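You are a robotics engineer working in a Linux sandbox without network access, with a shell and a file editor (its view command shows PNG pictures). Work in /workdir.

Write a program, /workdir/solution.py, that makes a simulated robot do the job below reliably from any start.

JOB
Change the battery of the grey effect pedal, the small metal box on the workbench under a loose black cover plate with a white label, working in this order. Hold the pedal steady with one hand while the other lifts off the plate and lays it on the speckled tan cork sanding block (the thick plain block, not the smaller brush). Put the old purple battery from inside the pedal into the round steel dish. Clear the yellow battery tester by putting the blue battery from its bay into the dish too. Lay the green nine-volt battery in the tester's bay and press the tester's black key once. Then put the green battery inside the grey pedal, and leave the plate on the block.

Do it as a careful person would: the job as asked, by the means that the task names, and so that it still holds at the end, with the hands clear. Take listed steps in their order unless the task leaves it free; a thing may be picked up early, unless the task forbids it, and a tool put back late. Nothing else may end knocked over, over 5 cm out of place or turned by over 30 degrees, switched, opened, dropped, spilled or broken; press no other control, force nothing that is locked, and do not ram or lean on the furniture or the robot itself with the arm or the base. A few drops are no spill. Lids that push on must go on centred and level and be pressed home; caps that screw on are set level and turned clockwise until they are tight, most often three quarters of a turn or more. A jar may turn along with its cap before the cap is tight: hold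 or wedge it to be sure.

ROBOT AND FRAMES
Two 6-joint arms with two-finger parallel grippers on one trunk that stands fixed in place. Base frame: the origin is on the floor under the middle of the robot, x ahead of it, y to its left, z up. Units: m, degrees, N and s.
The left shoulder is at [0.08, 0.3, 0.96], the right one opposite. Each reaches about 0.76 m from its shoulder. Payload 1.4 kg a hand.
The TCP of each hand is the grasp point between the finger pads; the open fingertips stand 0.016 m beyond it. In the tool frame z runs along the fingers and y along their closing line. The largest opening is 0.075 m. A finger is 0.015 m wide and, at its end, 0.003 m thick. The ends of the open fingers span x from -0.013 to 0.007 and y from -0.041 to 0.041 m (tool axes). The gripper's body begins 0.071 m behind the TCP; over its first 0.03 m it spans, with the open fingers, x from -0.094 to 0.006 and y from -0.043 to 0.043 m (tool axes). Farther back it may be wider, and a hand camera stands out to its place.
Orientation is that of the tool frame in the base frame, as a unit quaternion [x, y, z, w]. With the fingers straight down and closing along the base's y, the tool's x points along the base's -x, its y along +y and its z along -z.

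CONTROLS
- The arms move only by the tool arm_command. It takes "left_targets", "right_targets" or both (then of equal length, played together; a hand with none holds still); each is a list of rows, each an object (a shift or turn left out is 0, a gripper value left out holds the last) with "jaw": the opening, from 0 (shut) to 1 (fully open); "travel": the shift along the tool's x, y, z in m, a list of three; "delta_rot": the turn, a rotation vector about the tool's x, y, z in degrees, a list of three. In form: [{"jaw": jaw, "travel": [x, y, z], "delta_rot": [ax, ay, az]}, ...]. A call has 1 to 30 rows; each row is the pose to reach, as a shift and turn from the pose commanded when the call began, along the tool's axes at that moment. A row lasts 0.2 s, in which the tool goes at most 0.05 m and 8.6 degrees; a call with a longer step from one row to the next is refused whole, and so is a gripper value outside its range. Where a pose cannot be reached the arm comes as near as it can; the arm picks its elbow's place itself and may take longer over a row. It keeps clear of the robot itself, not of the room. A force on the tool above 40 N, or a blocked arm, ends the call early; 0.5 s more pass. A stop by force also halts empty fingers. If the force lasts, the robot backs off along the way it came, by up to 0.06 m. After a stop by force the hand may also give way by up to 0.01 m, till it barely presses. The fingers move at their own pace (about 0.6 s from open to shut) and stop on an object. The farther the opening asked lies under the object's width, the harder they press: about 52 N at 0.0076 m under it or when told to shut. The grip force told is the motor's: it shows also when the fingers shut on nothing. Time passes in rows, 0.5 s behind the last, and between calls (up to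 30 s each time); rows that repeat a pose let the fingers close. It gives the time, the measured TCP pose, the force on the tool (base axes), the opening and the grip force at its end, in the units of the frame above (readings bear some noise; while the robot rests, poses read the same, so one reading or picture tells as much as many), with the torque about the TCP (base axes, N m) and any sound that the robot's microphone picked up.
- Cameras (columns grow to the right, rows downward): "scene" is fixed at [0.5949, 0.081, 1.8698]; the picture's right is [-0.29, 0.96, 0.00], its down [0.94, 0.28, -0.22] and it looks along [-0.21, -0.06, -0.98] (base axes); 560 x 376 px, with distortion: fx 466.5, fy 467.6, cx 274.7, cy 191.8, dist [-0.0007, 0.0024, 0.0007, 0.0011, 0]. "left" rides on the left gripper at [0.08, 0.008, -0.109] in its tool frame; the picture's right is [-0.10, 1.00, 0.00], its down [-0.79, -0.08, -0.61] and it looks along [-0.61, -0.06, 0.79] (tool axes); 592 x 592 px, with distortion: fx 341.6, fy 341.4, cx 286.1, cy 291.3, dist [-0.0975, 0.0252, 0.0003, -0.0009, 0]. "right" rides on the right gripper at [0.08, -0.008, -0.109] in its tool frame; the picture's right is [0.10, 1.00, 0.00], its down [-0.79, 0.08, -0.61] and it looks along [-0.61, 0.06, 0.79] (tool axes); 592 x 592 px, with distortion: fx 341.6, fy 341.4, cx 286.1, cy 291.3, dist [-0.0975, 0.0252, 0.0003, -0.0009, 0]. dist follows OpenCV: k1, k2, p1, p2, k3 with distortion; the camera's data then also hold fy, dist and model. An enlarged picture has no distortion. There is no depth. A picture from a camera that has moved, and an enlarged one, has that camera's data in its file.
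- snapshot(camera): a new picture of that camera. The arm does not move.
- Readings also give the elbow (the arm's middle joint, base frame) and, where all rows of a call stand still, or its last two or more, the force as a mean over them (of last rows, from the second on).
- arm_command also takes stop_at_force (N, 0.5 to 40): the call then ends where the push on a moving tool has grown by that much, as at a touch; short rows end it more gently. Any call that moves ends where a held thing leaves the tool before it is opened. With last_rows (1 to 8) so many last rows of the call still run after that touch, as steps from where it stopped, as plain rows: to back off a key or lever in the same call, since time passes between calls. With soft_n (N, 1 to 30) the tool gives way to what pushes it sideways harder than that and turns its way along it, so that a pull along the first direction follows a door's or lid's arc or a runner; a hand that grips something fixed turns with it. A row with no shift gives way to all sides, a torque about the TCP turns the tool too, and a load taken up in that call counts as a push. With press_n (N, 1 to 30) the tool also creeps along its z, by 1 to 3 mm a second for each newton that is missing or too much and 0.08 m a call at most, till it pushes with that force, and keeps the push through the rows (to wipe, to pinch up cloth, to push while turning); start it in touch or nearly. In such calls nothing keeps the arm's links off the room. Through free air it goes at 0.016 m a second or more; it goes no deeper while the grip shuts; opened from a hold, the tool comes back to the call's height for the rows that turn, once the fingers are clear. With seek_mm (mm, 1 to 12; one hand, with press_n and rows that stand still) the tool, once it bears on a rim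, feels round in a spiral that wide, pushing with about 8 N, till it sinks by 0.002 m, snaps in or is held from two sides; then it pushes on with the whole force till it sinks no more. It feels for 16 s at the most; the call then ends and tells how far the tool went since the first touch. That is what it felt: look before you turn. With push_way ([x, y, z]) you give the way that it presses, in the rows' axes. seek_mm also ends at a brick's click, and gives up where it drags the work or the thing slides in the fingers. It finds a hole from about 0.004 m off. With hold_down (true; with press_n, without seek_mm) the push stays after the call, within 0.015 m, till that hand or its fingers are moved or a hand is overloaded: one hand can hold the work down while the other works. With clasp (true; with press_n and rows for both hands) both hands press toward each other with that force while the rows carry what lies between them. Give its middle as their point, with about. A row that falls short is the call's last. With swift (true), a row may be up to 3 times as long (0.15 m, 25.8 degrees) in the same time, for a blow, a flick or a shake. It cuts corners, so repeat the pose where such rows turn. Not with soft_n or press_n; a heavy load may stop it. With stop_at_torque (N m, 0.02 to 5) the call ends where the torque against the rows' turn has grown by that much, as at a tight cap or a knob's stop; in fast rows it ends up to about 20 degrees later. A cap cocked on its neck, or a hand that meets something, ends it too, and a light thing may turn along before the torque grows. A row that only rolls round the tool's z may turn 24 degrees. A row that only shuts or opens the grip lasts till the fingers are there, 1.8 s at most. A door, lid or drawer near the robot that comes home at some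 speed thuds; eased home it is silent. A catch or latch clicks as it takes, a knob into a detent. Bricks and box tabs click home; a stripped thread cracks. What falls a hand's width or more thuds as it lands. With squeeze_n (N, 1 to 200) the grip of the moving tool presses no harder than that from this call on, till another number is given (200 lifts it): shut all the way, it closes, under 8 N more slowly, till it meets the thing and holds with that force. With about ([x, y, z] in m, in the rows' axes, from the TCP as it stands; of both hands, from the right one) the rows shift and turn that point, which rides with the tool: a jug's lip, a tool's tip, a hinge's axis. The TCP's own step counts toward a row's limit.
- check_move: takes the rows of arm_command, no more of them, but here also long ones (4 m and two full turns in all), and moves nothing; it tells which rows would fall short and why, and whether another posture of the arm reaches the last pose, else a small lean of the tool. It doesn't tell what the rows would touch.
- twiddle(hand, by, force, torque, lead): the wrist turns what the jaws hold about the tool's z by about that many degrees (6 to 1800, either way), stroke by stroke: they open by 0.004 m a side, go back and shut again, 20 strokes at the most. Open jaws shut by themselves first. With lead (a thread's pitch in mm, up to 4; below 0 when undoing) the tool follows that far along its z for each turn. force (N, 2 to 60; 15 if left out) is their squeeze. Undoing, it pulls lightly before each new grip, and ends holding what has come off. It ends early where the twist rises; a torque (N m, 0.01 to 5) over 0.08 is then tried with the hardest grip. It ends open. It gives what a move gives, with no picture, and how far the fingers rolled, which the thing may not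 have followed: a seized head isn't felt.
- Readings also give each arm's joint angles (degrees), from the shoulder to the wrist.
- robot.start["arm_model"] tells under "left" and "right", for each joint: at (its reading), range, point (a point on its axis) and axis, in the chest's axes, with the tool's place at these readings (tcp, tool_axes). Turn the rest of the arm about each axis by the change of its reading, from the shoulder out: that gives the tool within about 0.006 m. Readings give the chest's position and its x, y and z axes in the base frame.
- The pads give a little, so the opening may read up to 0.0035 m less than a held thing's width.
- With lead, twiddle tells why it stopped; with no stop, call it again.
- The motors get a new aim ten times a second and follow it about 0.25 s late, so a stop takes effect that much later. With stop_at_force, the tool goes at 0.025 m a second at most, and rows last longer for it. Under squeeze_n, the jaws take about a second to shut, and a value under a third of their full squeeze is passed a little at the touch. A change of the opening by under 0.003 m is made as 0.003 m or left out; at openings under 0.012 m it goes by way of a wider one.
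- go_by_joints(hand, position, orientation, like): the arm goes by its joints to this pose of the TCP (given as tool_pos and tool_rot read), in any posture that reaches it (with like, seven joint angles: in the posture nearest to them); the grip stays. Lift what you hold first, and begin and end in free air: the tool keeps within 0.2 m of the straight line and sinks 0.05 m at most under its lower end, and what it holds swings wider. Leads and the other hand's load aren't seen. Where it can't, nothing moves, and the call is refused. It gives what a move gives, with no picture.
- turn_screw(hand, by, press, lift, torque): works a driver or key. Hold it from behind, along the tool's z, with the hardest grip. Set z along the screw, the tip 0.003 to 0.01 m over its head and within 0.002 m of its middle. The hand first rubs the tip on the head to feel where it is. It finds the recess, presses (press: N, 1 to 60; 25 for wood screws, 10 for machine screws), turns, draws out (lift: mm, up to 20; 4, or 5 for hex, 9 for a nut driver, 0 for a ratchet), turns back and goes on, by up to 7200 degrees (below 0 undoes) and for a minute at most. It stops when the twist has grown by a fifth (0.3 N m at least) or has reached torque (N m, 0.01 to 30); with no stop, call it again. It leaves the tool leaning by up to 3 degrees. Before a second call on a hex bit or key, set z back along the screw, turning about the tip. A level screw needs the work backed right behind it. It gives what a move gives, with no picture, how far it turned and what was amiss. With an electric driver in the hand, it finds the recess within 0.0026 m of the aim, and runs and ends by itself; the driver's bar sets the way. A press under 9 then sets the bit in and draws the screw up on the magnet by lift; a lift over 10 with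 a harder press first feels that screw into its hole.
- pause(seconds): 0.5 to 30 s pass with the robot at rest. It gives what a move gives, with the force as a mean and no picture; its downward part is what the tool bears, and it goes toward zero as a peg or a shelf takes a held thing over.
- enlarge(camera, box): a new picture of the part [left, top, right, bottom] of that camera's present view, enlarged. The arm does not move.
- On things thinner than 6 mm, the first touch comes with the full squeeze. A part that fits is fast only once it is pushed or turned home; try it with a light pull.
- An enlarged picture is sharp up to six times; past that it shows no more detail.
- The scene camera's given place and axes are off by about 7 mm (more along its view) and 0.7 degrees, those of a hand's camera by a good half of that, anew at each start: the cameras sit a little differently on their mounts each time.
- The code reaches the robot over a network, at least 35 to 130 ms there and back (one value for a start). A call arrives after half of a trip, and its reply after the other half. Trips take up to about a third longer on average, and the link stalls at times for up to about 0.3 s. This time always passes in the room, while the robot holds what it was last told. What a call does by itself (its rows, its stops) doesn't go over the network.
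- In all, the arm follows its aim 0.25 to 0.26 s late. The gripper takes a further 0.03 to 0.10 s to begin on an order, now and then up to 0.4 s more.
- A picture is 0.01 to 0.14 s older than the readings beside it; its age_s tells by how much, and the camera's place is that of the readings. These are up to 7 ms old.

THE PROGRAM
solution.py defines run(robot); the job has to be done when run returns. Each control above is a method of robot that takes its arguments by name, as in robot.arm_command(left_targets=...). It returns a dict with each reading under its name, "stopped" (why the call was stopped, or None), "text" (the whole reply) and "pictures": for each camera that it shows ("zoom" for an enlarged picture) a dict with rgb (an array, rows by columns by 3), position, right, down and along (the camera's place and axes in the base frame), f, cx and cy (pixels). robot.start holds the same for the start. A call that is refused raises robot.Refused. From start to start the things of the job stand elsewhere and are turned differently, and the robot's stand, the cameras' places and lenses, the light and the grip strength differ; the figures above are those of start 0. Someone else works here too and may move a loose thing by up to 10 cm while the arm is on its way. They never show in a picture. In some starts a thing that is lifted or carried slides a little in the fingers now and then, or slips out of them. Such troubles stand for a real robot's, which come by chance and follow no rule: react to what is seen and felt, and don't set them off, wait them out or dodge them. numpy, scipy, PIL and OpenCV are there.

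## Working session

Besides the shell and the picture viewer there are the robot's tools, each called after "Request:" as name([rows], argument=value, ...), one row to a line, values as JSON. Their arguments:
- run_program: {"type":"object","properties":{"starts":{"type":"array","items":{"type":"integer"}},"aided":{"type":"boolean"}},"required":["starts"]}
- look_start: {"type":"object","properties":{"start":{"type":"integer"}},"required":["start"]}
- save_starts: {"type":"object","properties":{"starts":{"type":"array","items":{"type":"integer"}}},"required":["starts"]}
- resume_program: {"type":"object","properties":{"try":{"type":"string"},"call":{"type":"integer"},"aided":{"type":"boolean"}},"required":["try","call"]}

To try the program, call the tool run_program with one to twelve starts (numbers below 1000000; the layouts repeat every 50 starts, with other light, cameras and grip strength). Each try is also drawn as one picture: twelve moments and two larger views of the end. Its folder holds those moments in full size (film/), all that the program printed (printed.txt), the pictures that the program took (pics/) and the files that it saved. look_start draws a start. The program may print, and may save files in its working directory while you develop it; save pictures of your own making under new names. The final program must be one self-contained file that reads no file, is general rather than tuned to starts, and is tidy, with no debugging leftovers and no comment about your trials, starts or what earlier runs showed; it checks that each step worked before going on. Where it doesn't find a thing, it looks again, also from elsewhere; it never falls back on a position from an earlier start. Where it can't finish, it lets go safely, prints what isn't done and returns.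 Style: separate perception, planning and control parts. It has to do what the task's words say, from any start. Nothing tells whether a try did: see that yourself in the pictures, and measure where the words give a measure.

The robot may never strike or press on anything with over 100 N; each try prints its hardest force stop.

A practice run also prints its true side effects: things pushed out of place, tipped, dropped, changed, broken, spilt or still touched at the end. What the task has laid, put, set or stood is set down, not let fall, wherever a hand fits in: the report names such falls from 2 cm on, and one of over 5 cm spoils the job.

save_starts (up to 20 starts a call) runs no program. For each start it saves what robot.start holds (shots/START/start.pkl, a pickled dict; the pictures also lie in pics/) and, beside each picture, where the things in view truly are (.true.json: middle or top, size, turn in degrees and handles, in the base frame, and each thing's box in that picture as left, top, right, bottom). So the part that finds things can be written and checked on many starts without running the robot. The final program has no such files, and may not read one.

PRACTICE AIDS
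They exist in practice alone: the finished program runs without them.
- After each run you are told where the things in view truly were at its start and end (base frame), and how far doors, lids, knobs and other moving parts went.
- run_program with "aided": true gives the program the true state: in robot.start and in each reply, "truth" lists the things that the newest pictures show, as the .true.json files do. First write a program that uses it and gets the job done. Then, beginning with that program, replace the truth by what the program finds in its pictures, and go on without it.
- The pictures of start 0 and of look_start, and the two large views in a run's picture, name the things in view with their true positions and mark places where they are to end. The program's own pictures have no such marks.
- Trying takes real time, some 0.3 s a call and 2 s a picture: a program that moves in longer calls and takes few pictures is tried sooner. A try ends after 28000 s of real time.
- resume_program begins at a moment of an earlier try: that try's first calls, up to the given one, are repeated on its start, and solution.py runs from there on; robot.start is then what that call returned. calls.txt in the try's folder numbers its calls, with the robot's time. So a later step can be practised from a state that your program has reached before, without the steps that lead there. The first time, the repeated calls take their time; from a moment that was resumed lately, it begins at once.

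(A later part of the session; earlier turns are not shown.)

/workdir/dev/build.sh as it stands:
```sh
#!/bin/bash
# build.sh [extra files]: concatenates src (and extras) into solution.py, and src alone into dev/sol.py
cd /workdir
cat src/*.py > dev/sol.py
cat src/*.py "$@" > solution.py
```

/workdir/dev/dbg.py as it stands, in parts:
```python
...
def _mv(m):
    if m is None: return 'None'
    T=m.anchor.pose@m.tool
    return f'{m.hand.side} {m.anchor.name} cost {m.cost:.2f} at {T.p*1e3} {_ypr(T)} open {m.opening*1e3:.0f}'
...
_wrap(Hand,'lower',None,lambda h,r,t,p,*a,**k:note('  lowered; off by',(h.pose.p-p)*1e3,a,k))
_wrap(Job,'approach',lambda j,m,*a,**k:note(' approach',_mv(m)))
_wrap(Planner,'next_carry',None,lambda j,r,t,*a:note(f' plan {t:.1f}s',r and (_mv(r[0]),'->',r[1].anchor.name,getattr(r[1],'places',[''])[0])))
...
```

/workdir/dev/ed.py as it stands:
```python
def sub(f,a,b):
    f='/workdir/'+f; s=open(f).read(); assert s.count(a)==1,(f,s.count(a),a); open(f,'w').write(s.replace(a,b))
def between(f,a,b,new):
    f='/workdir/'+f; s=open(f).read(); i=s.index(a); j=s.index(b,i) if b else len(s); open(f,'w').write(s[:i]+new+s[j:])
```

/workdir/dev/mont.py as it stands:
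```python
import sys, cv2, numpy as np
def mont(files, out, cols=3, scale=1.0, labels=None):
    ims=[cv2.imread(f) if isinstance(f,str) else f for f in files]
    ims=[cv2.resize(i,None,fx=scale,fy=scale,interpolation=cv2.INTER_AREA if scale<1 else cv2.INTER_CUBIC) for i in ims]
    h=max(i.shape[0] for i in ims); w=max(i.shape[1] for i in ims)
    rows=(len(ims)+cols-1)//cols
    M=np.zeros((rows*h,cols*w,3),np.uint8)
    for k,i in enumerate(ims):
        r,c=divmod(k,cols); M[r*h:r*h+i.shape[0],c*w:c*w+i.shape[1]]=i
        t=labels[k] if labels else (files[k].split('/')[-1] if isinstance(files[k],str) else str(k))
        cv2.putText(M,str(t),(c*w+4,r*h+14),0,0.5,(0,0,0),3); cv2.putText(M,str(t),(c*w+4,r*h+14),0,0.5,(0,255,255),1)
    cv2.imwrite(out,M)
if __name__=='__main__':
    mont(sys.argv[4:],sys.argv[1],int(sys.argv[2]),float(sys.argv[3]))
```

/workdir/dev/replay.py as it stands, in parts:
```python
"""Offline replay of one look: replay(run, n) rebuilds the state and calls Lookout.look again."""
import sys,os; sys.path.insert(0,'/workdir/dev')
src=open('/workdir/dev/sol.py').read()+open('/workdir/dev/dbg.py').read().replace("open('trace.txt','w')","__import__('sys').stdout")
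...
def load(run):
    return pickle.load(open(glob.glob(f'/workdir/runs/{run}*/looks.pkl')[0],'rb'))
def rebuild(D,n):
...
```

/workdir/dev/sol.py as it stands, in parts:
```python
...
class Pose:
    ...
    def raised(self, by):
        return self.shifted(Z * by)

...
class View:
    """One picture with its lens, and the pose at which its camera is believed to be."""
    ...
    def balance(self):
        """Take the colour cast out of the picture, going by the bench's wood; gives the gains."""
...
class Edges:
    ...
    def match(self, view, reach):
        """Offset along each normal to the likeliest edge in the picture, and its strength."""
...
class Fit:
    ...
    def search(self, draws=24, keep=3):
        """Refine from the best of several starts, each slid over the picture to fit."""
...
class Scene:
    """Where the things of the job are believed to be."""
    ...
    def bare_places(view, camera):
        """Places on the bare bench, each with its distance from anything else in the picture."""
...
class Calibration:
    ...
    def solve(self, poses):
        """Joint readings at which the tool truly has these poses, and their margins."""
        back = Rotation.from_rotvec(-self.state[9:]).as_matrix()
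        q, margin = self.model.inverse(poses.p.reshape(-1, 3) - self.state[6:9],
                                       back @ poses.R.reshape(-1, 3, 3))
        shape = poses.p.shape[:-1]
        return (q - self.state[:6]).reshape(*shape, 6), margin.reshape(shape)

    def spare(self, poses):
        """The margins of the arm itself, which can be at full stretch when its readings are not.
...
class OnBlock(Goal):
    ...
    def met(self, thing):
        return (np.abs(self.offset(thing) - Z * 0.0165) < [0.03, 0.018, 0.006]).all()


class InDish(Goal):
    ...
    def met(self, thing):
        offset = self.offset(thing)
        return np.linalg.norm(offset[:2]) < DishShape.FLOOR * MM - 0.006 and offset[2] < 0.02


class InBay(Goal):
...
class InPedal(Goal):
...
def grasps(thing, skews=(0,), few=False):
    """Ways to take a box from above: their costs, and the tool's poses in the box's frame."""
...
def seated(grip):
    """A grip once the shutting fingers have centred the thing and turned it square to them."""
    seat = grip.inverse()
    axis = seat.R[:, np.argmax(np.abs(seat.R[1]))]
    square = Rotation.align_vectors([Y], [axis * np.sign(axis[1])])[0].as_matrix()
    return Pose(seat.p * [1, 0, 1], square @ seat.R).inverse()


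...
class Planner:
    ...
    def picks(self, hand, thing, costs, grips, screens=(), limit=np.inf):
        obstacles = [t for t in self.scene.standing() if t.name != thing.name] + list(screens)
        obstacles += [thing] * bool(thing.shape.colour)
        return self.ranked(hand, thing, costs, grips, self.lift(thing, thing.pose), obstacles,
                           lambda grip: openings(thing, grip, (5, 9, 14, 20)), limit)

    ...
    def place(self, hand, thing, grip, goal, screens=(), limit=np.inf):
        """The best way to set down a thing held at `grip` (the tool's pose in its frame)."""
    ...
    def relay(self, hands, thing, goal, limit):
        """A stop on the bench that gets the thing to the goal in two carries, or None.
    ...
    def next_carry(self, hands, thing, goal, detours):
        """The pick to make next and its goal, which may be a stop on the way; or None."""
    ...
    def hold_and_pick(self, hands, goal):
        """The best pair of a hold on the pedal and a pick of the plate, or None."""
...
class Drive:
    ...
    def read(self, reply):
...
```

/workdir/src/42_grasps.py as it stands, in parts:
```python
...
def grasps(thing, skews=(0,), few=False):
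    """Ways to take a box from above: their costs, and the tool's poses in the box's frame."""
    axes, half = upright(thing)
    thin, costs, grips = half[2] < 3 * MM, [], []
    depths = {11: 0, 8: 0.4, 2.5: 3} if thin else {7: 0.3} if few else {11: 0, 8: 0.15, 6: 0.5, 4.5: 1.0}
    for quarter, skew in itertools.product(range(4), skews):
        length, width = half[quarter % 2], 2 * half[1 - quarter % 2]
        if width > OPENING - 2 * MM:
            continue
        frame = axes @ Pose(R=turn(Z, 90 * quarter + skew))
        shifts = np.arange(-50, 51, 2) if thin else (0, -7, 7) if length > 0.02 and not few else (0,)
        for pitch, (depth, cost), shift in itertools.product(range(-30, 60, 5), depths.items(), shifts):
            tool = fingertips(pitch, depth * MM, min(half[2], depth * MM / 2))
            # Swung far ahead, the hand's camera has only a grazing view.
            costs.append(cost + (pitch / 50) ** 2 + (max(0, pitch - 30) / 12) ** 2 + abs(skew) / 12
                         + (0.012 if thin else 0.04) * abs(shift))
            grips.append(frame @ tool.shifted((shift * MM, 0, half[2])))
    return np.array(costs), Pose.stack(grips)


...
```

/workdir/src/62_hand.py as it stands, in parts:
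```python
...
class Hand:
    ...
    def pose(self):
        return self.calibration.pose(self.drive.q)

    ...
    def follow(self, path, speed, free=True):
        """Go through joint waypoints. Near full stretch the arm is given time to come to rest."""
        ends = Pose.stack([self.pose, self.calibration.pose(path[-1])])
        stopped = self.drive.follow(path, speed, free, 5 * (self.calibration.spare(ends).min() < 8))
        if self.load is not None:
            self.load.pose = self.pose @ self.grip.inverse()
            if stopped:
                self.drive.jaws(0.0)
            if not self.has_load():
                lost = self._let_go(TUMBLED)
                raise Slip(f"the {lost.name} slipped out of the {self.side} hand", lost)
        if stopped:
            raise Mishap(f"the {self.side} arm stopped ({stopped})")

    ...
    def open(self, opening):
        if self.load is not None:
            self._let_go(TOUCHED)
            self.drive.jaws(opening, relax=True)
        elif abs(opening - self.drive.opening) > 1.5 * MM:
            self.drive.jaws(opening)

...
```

```bash
cd /workdir; python3 - <<'E'
import sys; sys.path.insert(0,'/workdir/dev')
from ed import *
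sub('src/62_hand.py','''        stopped = self.drive.follow(path, speed, free, 5 * (self.calibration.spare(ends).min() < 8))
''','''        dwell = 5 if self.calibration.spare(ends).min() < 8 else 0
        stopped = self.drive.follow(path, speed, free, dwell)
''')
E
dev/build.sh dev/dbg.py; cat > dev/t40.py <<'E'
"""Plans of a recorded run made again with the present planner."""
from replay import *
import replay as rp,time,re,io
rp._out=io.StringIO()
P=builtins.print
def sp(m,lift=0.03):
    T=m.anchor.pose@m.tool; c=m.hand.calibration
    return ' spare %.0f/%.0f read %.0f'%(c.spare(T),c.spare(T.raised(lift)),c.solve(T.raised(lift))[1])
for run in sys.argv[1:]:
    D=load(run); lines=open(glob.glob(f'/workdir/runs/{run}*/trace.txt')[0]).read().split('\n')
    LL=[l for l in D['looks'] if 'n' in l]; ns=[l['n'] for l in LL]
    j0,L0,_=rebuild(D,ns[0]); v=View(j0.robot.pic); v.balance(); places=Scene.bare_places(v,v.pose)
    P('==',run); last=None; thing=None; done=False
    for ln in lines:
        m=re.match(r'  (look|survey) #(\d+)',ln)
        if m: last=int(m[2])
        if ln.startswith('MOVE'): thing=ln[5:]; ngreen=0
        first=ln.startswith(' approach') and 'pedal' in ln and thing=='plate' and not done
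        if ln.startswith(' plan') or first:
            k=ns.index(last); job,L,by=rebuild(D,ns[k+1]); s=job.scene; pl=job.planner; pl.places=places; t=time.time()
            if first:
                done=True; r=pl.hold_and_pick(job.crew.hands,OnBlock(s,s.block))
                P(' old',ln[10:80]); [P('   new',rp._mv(m),sp(m,0.02)) for m in r or []]; r or P('   NONE'); continue
            tgt=re.search(r"'->', '(\w+)'",ln); tgt=tgt and tgt[1]
            if thing=='plate': continue
            g=InDish(s,s.dish) if thing[0] in 'pb' else InPedal(s,s.pedal) if tgt=='pedal' or InBay(s,s.tester).met(s.green) else InBay(s,s.tester)
            r=pl.next_carry(job.crew.hands,by[thing],g,0)
            P(' old',ln[11:75],tgt)
            if not r: P('   NONE'); continue
            put=pl.place(r[0].hand,by[thing],seated(r[0].tool),r[1])
            P('   new',rp._mv(r[0]),sp(r[0]),'->',r[1].anchor.name,'%.1f'%put.cost,sp(put),'%.0fs'%(time.time()-t))
    del D
E
export OMP_NUM_THREADS=1; (timeout 550 python3 dev/t40.py 021_start39 021_start31 021_start37 > /tmp/a.txt 2>&1 &  timeout 550 python3 dev/t40.py 021_start35 021_start33 021_start32 > /tmp/b.txt 2>&1; wait); cat /tmp/a.txt /tmp/b.txt | sed 's/  */ /g; s/ battery//'
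```

```text
== 021_start39
 old right pedal cost 3.38 at [568. -90.3 933.5] yaw 62 pitch 55 roll 0 op
 new right pedal cost 2.79 at [566.9 -90.4 935.5] yaw 54 pitch 55 roll 0 open 22 spare 57/57 read 55
 new left plate cost 2.37 at [432.8 -47.8 936.8] yaw 0 pitch 35 roll 0 open 75 spare 34/29 read 28
 old ('right purple cost 3.01 at [545.8 -56.5 918.4] yaw 83 p dish
 new right purple cost 3.91 at [545.8 -57. 920.9] yaw 83 pitch 45 roll -0 open 35 spare 33/21 read 31 -> dish 0.8 spare 30/19 read 35 1s
== 021_start31
 old right pedal cost 2.93 at [566.1 -24.8 934.9] yaw 61 pitch 45 roll 0 op
 new right pedal cost 2.87 at [565.8 -25.2 936.9] yaw 61 pitch 45 roll 0 open 26 spare 29/20 read 30
 new left plate cost 1.52 at [431.2 18.8 936.8] yaw -0 pitch 35 roll 0 open 75 spare 48/44 read 44
 old ('left purple cost 4.18 at [538.7 14.2 921.4] yaw -71 p dish
 new left purple cost 4.21 at [538.7 14.2 921.4] yaw -71 pitch 40 roll 0 open 40 spare 35/22 read 23 -> dish 0.0 spare 61/55 read 54 0s
 old ('right blue cost 3.73 at [ 542.5 -141.1 923.7] yaw 1 p bench
 new right blue cost 3.77 at [ 542.5 -141.1 923.7] yaw 1 pitch 25 roll 0 open 68 spare 30/16 read 26 -> bench 1.5 spare 33/26 read 28 3s
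 old ('left blue cost 1.36 at [ 469.7 -143.8 902.5] yaw -30 dish
 new left blue cost 1.36 at [ 469.7 -143.8 902.5] yaw -30 pitch 40 roll -0 open 68 spare 31/19 read 21 -> dish 0.0 spare 39/32 read 31 1s
 old ('right green cost 1.30 at [413.4 -82.5 906.2] yaw 25 pi tester
 new right green cost 1.39 at [413. -82.7 906.1] yaw 25 pitch 30 roll 0 open 62 spare 58/51 read 52 -> tester 0.9 spare 35/26 read 30 5s
 old ('right green cost 4.74 at [ 546.8 -154.4 922.8] yaw 87 pedal
 new right green cost 5.72 at [ 542.8 -141.5 923.2] yaw -3 pitch 35 roll -0 open 68 spare 49/42 read 45 -> pedal 3.0 spare 27/14 read 25 0s
== 021_start37
 old right pedal cost 3.22 at [560.1 -1.8 933.5] yaw 62 pitch 55 roll 0 op
 new right pedal cost 2.94 at [559.7 -2.5 936.3] yaw 62 pitch 50 roll 0 open 26 spare 49/40 read 46
 new left plate cost 1.02 at [425.2 40.9 937.1] yaw 0 pitch 30 roll 0 open 75 spare 41/37 read 36
 old ('left purple cost 4.59 at [532.1 45.2 920.9] yaw -79 p dish
 new left purple cost 4.59 at [532.1 45.2 920.9] yaw -79 pitch 45 roll 0 open 40 spare 37/24 read 19 -> dish 0.0 spare 49/37 read 35 1s
 old ('right blue cost 9.00 at [ 540.4 -133.4 922.4] yaw 90 dish
 new right blue cost 22.82 at [ 540.4 -133.4 922.4] yaw 90 pitch 45 roll -0 open 35 spare 12/-1 read 10 -> dish 9.0 spare 15/6 read 11 3s
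 old ('right green cost 1.47 at [452.1 -77.4 906.1] yaw 32 pi tester
 new right green cost 1.68 at [452.1 -77.4 906.1] yaw 32 pitch 30 roll -0 open 40 spare 56/49 read 51 -> tester 1.2 spare 21/12 read 16 2s
 old ('right green cost 5.12 at [ 535.1 -120.6 923.3] yaw 0 pedal
 new right green cost 5.49 at [ 535.1 -120.6 923.3] yaw 0 pitch 35 roll 0 open 57 spare 51/44 read 46 -> pedal 2.8 spare 29/16 read 22 0s
== 021_start35
 old right pedal cost 3.39 at [571.3 -66.7 935.5] yaw 61 pitch 55 roll 0 op
 new right pedal cost 3.42 at [571.7 -66. 933.5] yaw 61 pitch 55 roll 0 open 26 spare 54/54 read 53
 new left plate cost 1.55 at [438.7 -20.4 937.2] yaw -1 pitch 25 roll 0 open 75 spare 26/21 read 27
 old ('left purple cost 3.82 at [543.7 -16.6 921.4] yaw -81 p dish
 new left purple cost 5.17 at [543.6 -23.1 920.9] yaw -71 pitch 45 roll 0 open 40 spare 39/26 read 46 -> dish 0.0 spare 70/64 read 66 1s
 old ('left purple cost 4.84 at [547.2 -24.2 920.9] yaw -80 p dish
 new left purple cost 5.27 at [546.1 -24.5 920.9] yaw -70 pitch 45 roll 0 open 40 spare 37/24 read 35 -> dish 0.0 spare 64/58 read 57 1s
 old ('right blue cost 3.03 at [ 549. -184.9 923.6] yaw -0 bench
 new right blue cost 3.00 at [ 549. -184.9 923.6] yaw -0 pitch 30 roll -0 open 57 spare 45/39 read 39 -> bench 0.6 spare 35/21 read 25 3s
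 old ('left blue cost 0.47 at [472.4 66.3 903. ] yaw -60 pit dish
 new left blue cost 0.63 at [472.4 66.3 903. ] yaw -60 pitch 30 roll -0 open 46 spare 49/43 read 44 -> dish 0.3 spare 32/18 read 32 1s
 old ('right green cost 1.62 at [ 405.5 -172.6 905.7] yaw 10 tester
 new right green cost 1.64 at [ 405.5 -172.6 905.7] yaw 102 pitch -15 roll -0 open 40 spare 19/13 read 13 -> tester 1.2 spare 20/12 read 12 7s
 old ('right green cost 4.57 at [ 547.9 -183. 923.4] yaw -2 pedal
 new right green cost 4.57 at [ 547.9 -183. 923.4] yaw -2 pitch 30 roll 0 open 57 spare 45/38 read 39 -> pedal 2.1 spare 42/28 read 32 0s
== 021_start33
 old right pedal cost 2.98 at [575.9 -18.2 934.9] yaw 61 pitch 45 roll 0 op
 new right pedal cost 2.84 at [575.7 -18.6 936.9] yaw 61 pitch 45 roll 0 open 26 spare 30/21 read 21
 new left plate cost 1.01 at [441.7 26.5 937.1] yaw -1 pitch 30 roll 0 open 75 spare 41/36 read 40
 old ('left purple cost 3.73 at [549.8 29.5 921.4] yaw -84 p dish
 new left purple cost 4.57 at [549.5 22.3 921.4] yaw -74 pitch 40 roll 0 open 40 spare 29/16 read 31 -> dish 0.0 spare 52/39 read 49 1s
 old ('left blue cost 9.06 at [ 545.8 -134.9 921. ] yaw -1 p dish
 new right blue cost 3.90 at [ 551.6 -135. 923.7] yaw -1 pitch 25 roll -0 open 68 spare 31/18 read 21 -> bench 1.6 spare 38/32 read 32 5s
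 old ('right green cost 2.78 at [ 436.5 -110.5 908.1] yaw 13 tester
 new right green cost 3.55 at [ 436.2 -111. 906.1] yaw 127 pitch 15 roll 0 open 68 spare 14/7 read 8 -> tester 1.8 spare 23/9 read 12 5s
 old ('right green cost 5.72 at [ 546.6 -137.2 923. ] yaw 0 pedal
 new right green cost 5.72 at [ 546.6 -137.2 923. ] yaw 0 pitch 40 roll -0 open 68 spare 61/55 read 54 -> pedal 2.4 spare 40/28 read 31 0s
== 021_start32
 old right pedal cost 2.13 at [568.5 -67.4 936.3] yaw 53 pitch 50 roll 0 op
 new right pedal cost 2.06 at [568.5 -67.4 936.3] yaw 53 pitch 50 roll 0 open 22 spare 64/62 read 62
 new left plate cost 1.44 at [435.5 -21.1 936.8] yaw -1 pitch 35 roll 0 open 75 spare 43/39 read 41
 old ('left purple cost 4.43 at [542. -23.6 920.9] yaw -81 p dish
 new left purple cost 5.21 at [540.9 -23.9 920.9] yaw -71 pitch 45 roll 0 open 40 spare 40/28 read 40 -> dish 0.0 spare 70/64 read 66 0s
 old ('right blue cost 9.09 at [ 540.4 -183.2 922.4] yaw -1 dish
 new right blue cost 14.45 at [ 540.4 -183.2 922.4] yaw -1 pitch 45 roll -0 open 68 spare 73/67 read 67 -> dish 10.1 spare 15/6 read 10 3s
 old ('left blue cost 0.36 at [466.4 76.7 902.9] yaw -30 pit dish
 new left blue cost 0.48 at [466.4 76.7 902.9] yaw -30 pitch 30 roll -0 open 46 spare 56/50 read 52 -> dish 0.1 spare 33/19 read 27 0s
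 old ('right green cost 3.30 at [414.2 -62.7 907.9] yaw 142 p tester
 new right green cost 5.42 at [414.4 -62.8 905.9] yaw 142 pitch 10 roll 0 open 62 spare 13/6 read 6 -> tester 4.2 spare 18/3 read 6 6s
 old ('right green cost 4.40 at [ 540.6 -182.8 923.6] yaw -0 pedal
 new right green cost 4.40 at [ 540.6 -182.8 923.6] yaw -0 pitch 30 roll -0 open 68 spare 46/39 read 40 -> pedal 2.1 spare 39/25 read 33 0s
```

```bash
cd /workdir; cat > dev/t41.py <<'E'
from replay import *
import replay as rp,time,re,io
rp._out=io.StringIO()
P=builtins.print
for run in sys.argv[1:]:
    D=load(run); lines=open(glob.glob(f'/workdir/runs/{run}*/trace.txt')[0]).read().split('\n')
    LL=[l for l in D['looks'] if 'n' in l]; ns=[l['n'] for l in LL]
    j0,L0,_=rebuild(D,ns[0]); v=View(j0.robot.pic); v.balance(); places=Scene.bare_places(v,v.pose)
    for ln in lines:
        m=re.match(r'  (look|survey) #(\d+)',ln)
        if m: last=int(m[2])
        if ln.startswith(' plan') and 'blue' in ln: break
    job,L,by=rebuild(D,ns[ns.index(last)+1]); s=job.scene; pl=job.planner; pl.places=places
    P(run,[(tuple(np.round(xy*1e3).astype(int).tolist()),int(r*1e3)) for xy,r in places if abs(xy[1])<0.2 and xy[0]<0.62])
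    thing=s.blue; g=InDish(s,s.dish); costs,grips=grasps(thing,few=True)
    for hand in job.crew.hands:
        a=[next(pl.picks(hand,thing,costs[k:k+1],grips[k:k+1]),None) for k in range(len(costs))]
        b=[pl.place(hand,thing,grips[k],g,limit=8) for k in range(len(costs))]
        P(hand.side,'first',[(k,round(m.cost,1)) for k,m in enumerate(a) if m][:20],'second',len([m for m in b if m]))
    r=pl.relay(job.crew.hands,thing,g,np.inf); P(r and r.places)
E
OMP_NUM_THREADS=1 timeout 500 python3 dev/t41.py 021_start37 021_start32 | sed 's/np.float64//g'; python3 dev/mont.py view/a.png 2 0.8 runs/021_start37/v005_scene.jpg runs/021_start32/v005_scene.jpg
```

```text
021_start37 [((424, -196), 37), ((424, -180), 37), ((424, -164), 37), ((424, -148), 37), ((424, -132), 37), ((424, -20), 29), ((424, 156), 36), ((424, 172), 37), ((424, 188), 37), ((440, -196), 49), ((440, -180), 49), ((440, -164), 49), ((440, -148), 49), ((440, -132), 40), ((440, 156), 37), ((440, 172), 49), ((440, 188), 43), ((456, -196), 56), ((456, -180), 53), ((456, -164), 51), ((456, -148), 45), ((456, -132), 41), ((456, 156), 36), ((456, 172), 40), ((456, 188), 29), ((472, -196), 40), ((472, -180), 37), ((472, -164), 35), ((472, -148), 32), ((472, 156), 36), ((472, 172), 29), ((488, -36), 29), ((488, 156), 30), ((504, -52), 31), ((504, -36), 40), ((504, -20), 28), ((520, -52), 32), ((520, -36), 44), ((520, -20), 28), ((536, -52), 33), ((536, -36), 44), ((536, -20), 28), ((552, -52), 32), ((552, -36), 44), ((552, -20), 28), ((552, 124), 30), ((568, -36), 43), ((568, -20), 33), ((568, 108), 29), ((584, -36), 43), ((584, -20), 43), ((584, -4), 33), ((584, 12), 28), ((584, 92), 28), ((584, 108), 39)]
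left first [] second 64
right first [] second 0
None
021_start32 [((424, -196), 30), ((424, -180), 30), ((424, -164), 30), ((424, -148), 30), ((424, -132), 30), ((424, -116), 30), ((424, 60), 30), ((424, 76), 30), ((424, 92), 30), ((424, 108), 30), ((424, 124), 30), ((424, 140), 30), ((424, 156), 30), ((424, 172), 30), ((424, 188), 30), ((440, -196), 42), ((440, -180), 42), ((440, -164), 42), ((440, -148), 42), ((440, -132), 42), ((440, -116), 42), ((440, -100), 32), ((440, 60), 40), ((440, 76), 42), ((440, 92), 42), ((440, 108), 42), ((440, 124), 42), ((440, 140), 42), ((440, 156), 42), ((440, 172), 42), ((440, 188), 42), ((456, -196), 53), ((456, -180), 53), ((456, -164), 53), ((456, -148), 53), ((456, -132), 53), ((456, -116), 52), ((456, -100), 36), ((456, 60), 40), ((456, 76), 53), ((456, 92), 53), ((456, 108), 53), ((456, 124), 53), ((456, 140), 53), ((456, 156), 53), ((456, 172), 53), ((456, 188), 53), ((472, -196), 59), ((472, -180), 60), ((472, -164), 60), ((472, -148), 63), ((472, -132), 64), ((472, -116), 51), ((472, -100), 35), ((472, 60), 41), ((472, 76), 57), ((472, 92), 62), ((472, 108), 58), ((472, 124), 54), ((472, 140), 52), ((472, 156), 52), ((472, 172), 55), ((472, 188), 58), ((488, -196), 43), ((488, -180), 44), ((488, -164), 44), ((488, -148), 47), ((488, -132), 52), ((488, -116), 48), ((488, -100), 32), ((488, 60), 42), ((488, 76), 55), ((488, 92), 48), ((488, 108), 42), ((488, 124), 38), ((488, 140), 36), ((488, 156), 36), ((488, 172), 39), ((488, 188), 42), ((504, -196), 28), ((504, -180), 28), ((504, -164), 28), ((504, -148), 31), ((504, -132), 39), ((504, -116), 49), ((504, -100), 33), ((504, 60), 42), ((504, 76), 42), ((504, 92), 34), ((520, -132), 29), ((520, -116), 44), ((520, -100), 34), ((520, 60), 40), ((520, 76), 29), ((536, -116), 42),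 ((536, -100), 34), ((536, 60), 31), ((552, -116), 42), ((552, -100), 35), ((568, -116), 43), ((568, -100), 34), ((568, 44), 31), ((584, -132), 28), ((584, -116), 44), ((584, -100), 36), ((584, 44), 28)]
left first [] second 70
right first [] second 0
None
```

View /workdir/view/a.png

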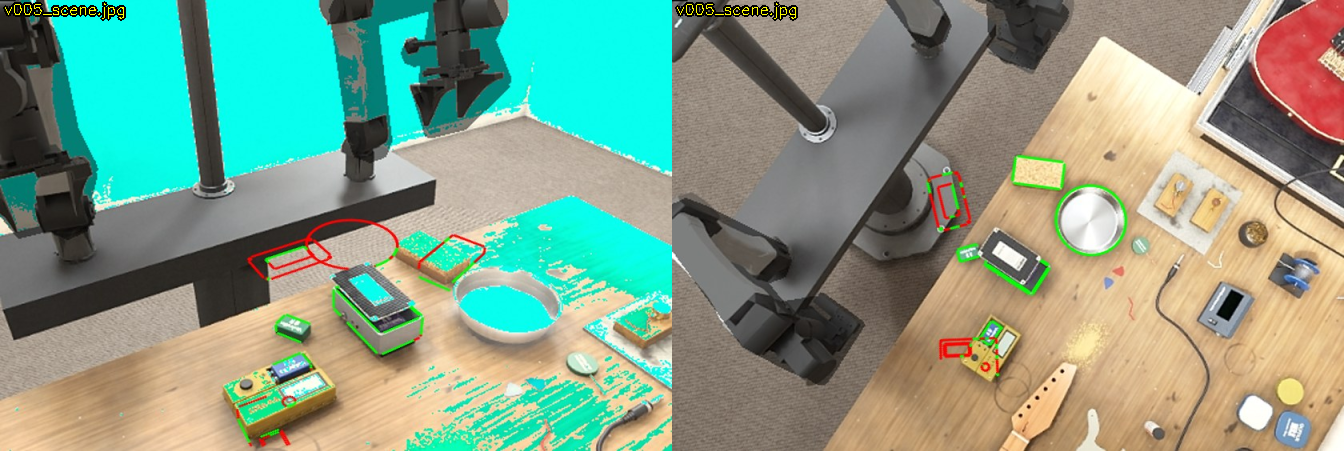

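```bash
cd /workdir; sed -i 's/else {7: 0.3} if few/else {5: 0.6} if few/' src/42_grasps.py; dev/build.sh dev/dbg.py; export OMP_NUM_THREADS=1; (timeout 570 python3 dev/t40.py 021_start37 021_start33 021_start38 017_start12 017_start9 017_start4 019_start15 > /tmp/a.txt 2>&1 &  timeout 570 python3 dev/t40.py 021_start32 021_start31 019_start19 020_start27 020_start25 020_start30 017_start11 > /tmp/b.txt 2>&1; wait); cat /tmp/a.txt /tmp/b.txt | grep -v "^ old" | sed 's/  */ /g; s/ battery//; s/at \[[^]]*\]//; s/ roll [-0-9]* open [0-9]*//; s/ new //; s/read [0-9]*//g'
```

```text
== 021_start37
right pedal cost 2.94  yaw 62 pitch 50 spare 49/40 
left plate cost 1.02  yaw 0 pitch 30 spare 41/37 
left purple cost 4.59  yaw -79 pitch 45 spare 37/24  -> dish 0.0 spare 49/37  0s
right blue cost 3.01  yaw 0 pitch 25 spare 31/17  -> bench 0.7 spare 38/31  2s
right green cost 1.68  yaw 32 pitch 30 spare 56/49  -> tester 1.2 spare 21/12  1s
right green cost 5.49  yaw 0 pitch 35 spare 51/44  -> pedal 2.8 spare 29/16  0s
== 021_start33
right pedal cost 2.84  yaw 61 pitch 45 spare 30/21 
left plate cost 1.01  yaw -1 pitch 30 spare 41/36 
left purple cost 4.57  yaw -74 pitch 40 spare 29/16  -> dish 0.0 spare 52/39  0s
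right blue cost 3.85  yaw -1 pitch 25 spare 31/18  -> bench 1.6 spare 44/37  2s
right green cost 3.55  yaw 127 pitch 15 spare 14/7  -> tester 1.8 spare 23/9  2s
right green cost 5.72  yaw 0 pitch 40 spare 61/55  -> pedal 2.4 spare 40/28  0s
== 021_start38
right pedal cost 1.95  yaw 54 pitch 45 spare 41/32 
left plate cost 1.41  yaw 0 pitch 35 spare 49/44 
left purple cost 4.72  yaw -70 pitch 40 spare 37/24  -> dish 0.0 spare 62/56  0s
right blue cost 2.27  yaw 1 pitch 25 spare 31/18  -> bench 0.0 spare 42/36  2s
left blue cost 0.80  yaw -29 pitch 35 spare 40/28  -> dish 0.1 spare 54/48  0s
right green cost 1.34  yaw 148 pitch -25 spare 20/20  -> tester 0.9 spare 20/17  2s
right green cost 5.48  yaw 1 pitch 35 spare 51/44  -> pedal 2.6 spare 31/18  0s
== 017_start12
right pedal cost 1.65  yaw 90 pitch 55 spare 29/21 
left plate cost 0.76  yaw -0 pitch 15 spare 24/19 
left purple cost 2.62  yaw -91 pitch 35 spare 24/16  -> dish 0.0 spare 39/32  0s
right blue cost 5.90  yaw 92 pitch 47 spare 26/19  -> dish 2.1 spare 50/40  1s
right green cost 0.16  yaw 1 pitch 20 spare 37/30  -> bench 0.0 spare 39/33  5s
right green cost 1.24  yaw -31 pitch 20 spare 43/36  -> tester 0.9 spare 26/18  1s
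right green cost 3.89  yaw 89 pitch 35 spare 22/15  -> pedal 0.7 spare 44/33  0s
right green cost 3.76  yaw 89 pitch 35 spare 21/14  -> pedal 0.8 spare 44/33  0s
== 017_start9
right pedal cost 0.99  yaw 89 pitch 50 spare 33/26 
left plate cost 0.79  yaw -2 pitch 20 spare 25/20 
right purple cost 2.39  yaw 89 pitch 35 spare 28/21  -> dish 0.9 spare 30/18  1s
right blue cost 4.37  yaw 90 pitch 40 spare 21/14  -> dish 0.8 spare 34/23  1s
right green cost 1.19  yaw 87 pitch 20 spare 31/25  -> tester 0.9 spare 30/23  2s
right green cost 3.16  yaw 88 pitch 30 spare 20/12  -> pedal 0.4 spare 35/27  1s
== 017_start4
right pedal cost 2.82  yaw 53 pitch 55 spare 57/57 
left plate cost 4.52  yaw -1 pitch 35 spare 35/30 
right purple cost 4.40  yaw 79 pitch 40 spare 31/20  -> dish 0.7 spare 34/22  1s
right purple cost 4.37  yaw 79 pitch 40 spare 30/18  -> dish 0.7 spare 35/24  1s
right blue cost 2.41  yaw -2 pitch 23 spare 33/26  -> bench 1.1 spare 18/7  2s
left blue cost 1.72  yaw -30 pitch 35 spare 65/59  -> dish 0.8 spare 60/48  1s
right green cost 1.34  yaw 90 pitch 25 spare 23/16  -> tester 0.9 spare 35/28  1s
right green cost 0.17  yaw 6 pitch 14 spare 30/23  -> bench 0.1 spare 34/28  3s
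right green cost 4.53  yaw -2 pitch 25 spare 37/30  -> pedal 2.1 spare 40/29  0s
== 019_start15
right pedal cost 0.99  yaw 90 pitch 50 spare 31/25 
left plate cost 0.80  yaw -1 pitch 20 spare 25/20 
left purple cost 2.44  yaw -91 pitch 40 spare 28/15  -> dish 0.0 spare 40/33  1s
right blue cost 5.46  yaw 91 pitch 45 spare 20/13  -> dish 0.8 spare 36/25  1s
right green cost 1.19  yaw 74 pitch 20 spare 42/35  -> tester 0.9 spare 30/23  3s
right green cost 3.65  yaw 90 pitch 30 spare 17/9  -> pedal 0.4 spare 34/26  0s
== 021_start32
right pedal cost 2.06  yaw 53 pitch 50 spare 64/62 
left plate cost 1.44  yaw -1 pitch 35 spare 43/39 
left purple cost 5.21  yaw -71 pitch 45 spare 40/28  -> dish 0.0 spare 70/64  1s
right blue cost 2.68  yaw -1 pitch 35 spare 55/48  -> bench 0.0 spare 32/19  2s
left blue cost 0.48  yaw -30 pitch 30 spare 56/50  -> dish 0.1 spare 33/19  0s
right green cost 5.42  yaw 142 pitch 10 spare 13/6  -> tester 4.2 spare 18/3  3s
right green cost 4.40  yaw -0 pitch 30 spare 46/39  -> pedal 2.1 spare 39/25  0s
== 021_start31
right pedal cost 2.87  yaw 61 pitch 45 spare 29/20 
left plate cost 1.52  yaw -0 pitch 35 spare 48/44 
left purple cost 4.21  yaw -71 pitch 40 spare 35/22  -> dish 0.0 spare 61/55  0s
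right blue cost 2.48  yaw 1 pitch 25 spare 30/16  -> bench 0.2 spare 49/43  2s
left blue cost 1.36  yaw -30 pitch 40 spare 31/19  -> dish 0.0 spare 39/32  1s
right green cost 1.39  yaw 25 pitch 30 spare 58/51  -> tester 0.9 spare 35/26  3s
right green cost 5.72  yaw -3 pitch 35 spare 49/42  -> pedal 3.0 spare 27/14  0s
== 019_start19
right pedal cost 0.89  yaw 91 pitch 45 spare 36/32 
left plate cost 1.03  yaw -0 pitch 20 spare 27/22 
left purple cost 0.90  yaw -90 pitch 30 spare 29/22  -> dish 0.0 spare 46/39  0s
left purple cost 1.50  yaw -65 pitch 34 spare 51/44  -> dish 0.0 spare 45/39  0s
right blue cost 2.77  yaw 0 pitch 35 spare 62/55  -> bench 0.1 spare 43/30  5s
right green cost 1.04  yaw -32 pitch 5 spare 25/19  -> tester 0.9 spare 27/20  2s
right green cost 2.61  yaw 91 pitch 30 spare 24/18  -> pedal 0.0 spare 30/23  1s
== 020_start27
right pedal cost 0.99  yaw 90 pitch 50 spare 30/23 
left plate cost 0.89  yaw -0 pitch 20 spare 25/20 
left purple cost 2.44  yaw -90 pitch 40 spare 29/15  -> dish 0.0 spare 39/32  1s
right blue cost 5.35  yaw 90 pitch 35 spare 18/11  -> dish 2.3 spare 28/17  1s
right green cost 1.14  yaw -25 pitch 15 spare 33/26  -> tester 0.9 spare 25/18  2s
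right green cost 1.14  yaw -36 pitch 15 spare 35/28  -> tester 0.9 spare 25/18  2s
right green cost 3.43  yaw 89 pitch 30 spare 18/11  -> pedal 0.4 spare 34/27  0s
== 020_start25
right pedal cost 2.18  yaw 53 pitch 50 spare 63/55 
left plate cost 1.79  yaw -1 pitch 35 spare 50/45 
left purple cost 5.21  yaw -71 pitch 45 spare 49/43  -> dish 0.0 spare 70/64  0s
right blue cost 3.32  yaw 1 pitch 35 spare 51/45  -> bench 0.6 spare 31/18  1s
right blue cost 1.03  yaw -12 pitch 21 spare 35/28  -> bench 0.7 spare 23/11  4s
right blue cost 1.03  yaw 6 pitch 25 spare 50/44  -> bench 0.7 spare 23/11  3s
left blue cost 0.70  yaw -59 pitch 35 spare 54/48  -> dish 0.0 spare 47/36  0s
right green cost 1.35  yaw -85 pitch -20 spare 22/16  -> tester 1.0 spare 17/16  1s
right green cost 5.74  yaw -1 pitch 35 spare 51/44  -> pedal 3.0 spare 26/13  0s
== 020_start30
right pedal cost 2.10  yaw 53 pitch 45 spare 41/33 
left plate cost 1.67  yaw -1 pitch 35 spare 50/45 
left purple cost 4.80  yaw -71 pitch 40 spare 39/26  -> dish 0.0 spare 60/54  0s
right blue cost 3.23  yaw -1 pitch 35 spare 51/44  -> bench 0.5 spare 31/18  2s
left blue cost 0.64  yaw 0 pitch 30 spare 33/25  -> dish 0.0 spare 43/36  0s
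right green cost 1.56  yaw -38 pitch 30 spare 32/26  -> tester 1.0 spare 22/14  2s
right green cost 5.96  yaw 0 pitch 40 spare 59/53  -> pedal 2.4 spare 45/32  0s
== 017_start11
right pedal cost 1.98  yaw 54 pitch 45 spare 41/32 
left plate cost 1.52  yaw 0 pitch 35 spare 49/44 
left purple cost 4.33  yaw -69 pitch 40 spare 40/26  -> dish 0.0 spare 61/55  0s
right blue cost 2.27  yaw 1 pitch 25 spare 31/18  -> bench 0.0 spare 48/42  2s
left blue cost 1.46  yaw -30 pitch 40 spare 32/21  -> dish 0.1 spare 38/32  1s
right green cost 1.70  yaw 11 pitch 30 spare 54/48  -> tester 1.2 spare 21/12  3s
right green cost 5.36  yaw 0 pitch 35 spare 51/45  -> pedal 2.6 spare 30/17  0s
```

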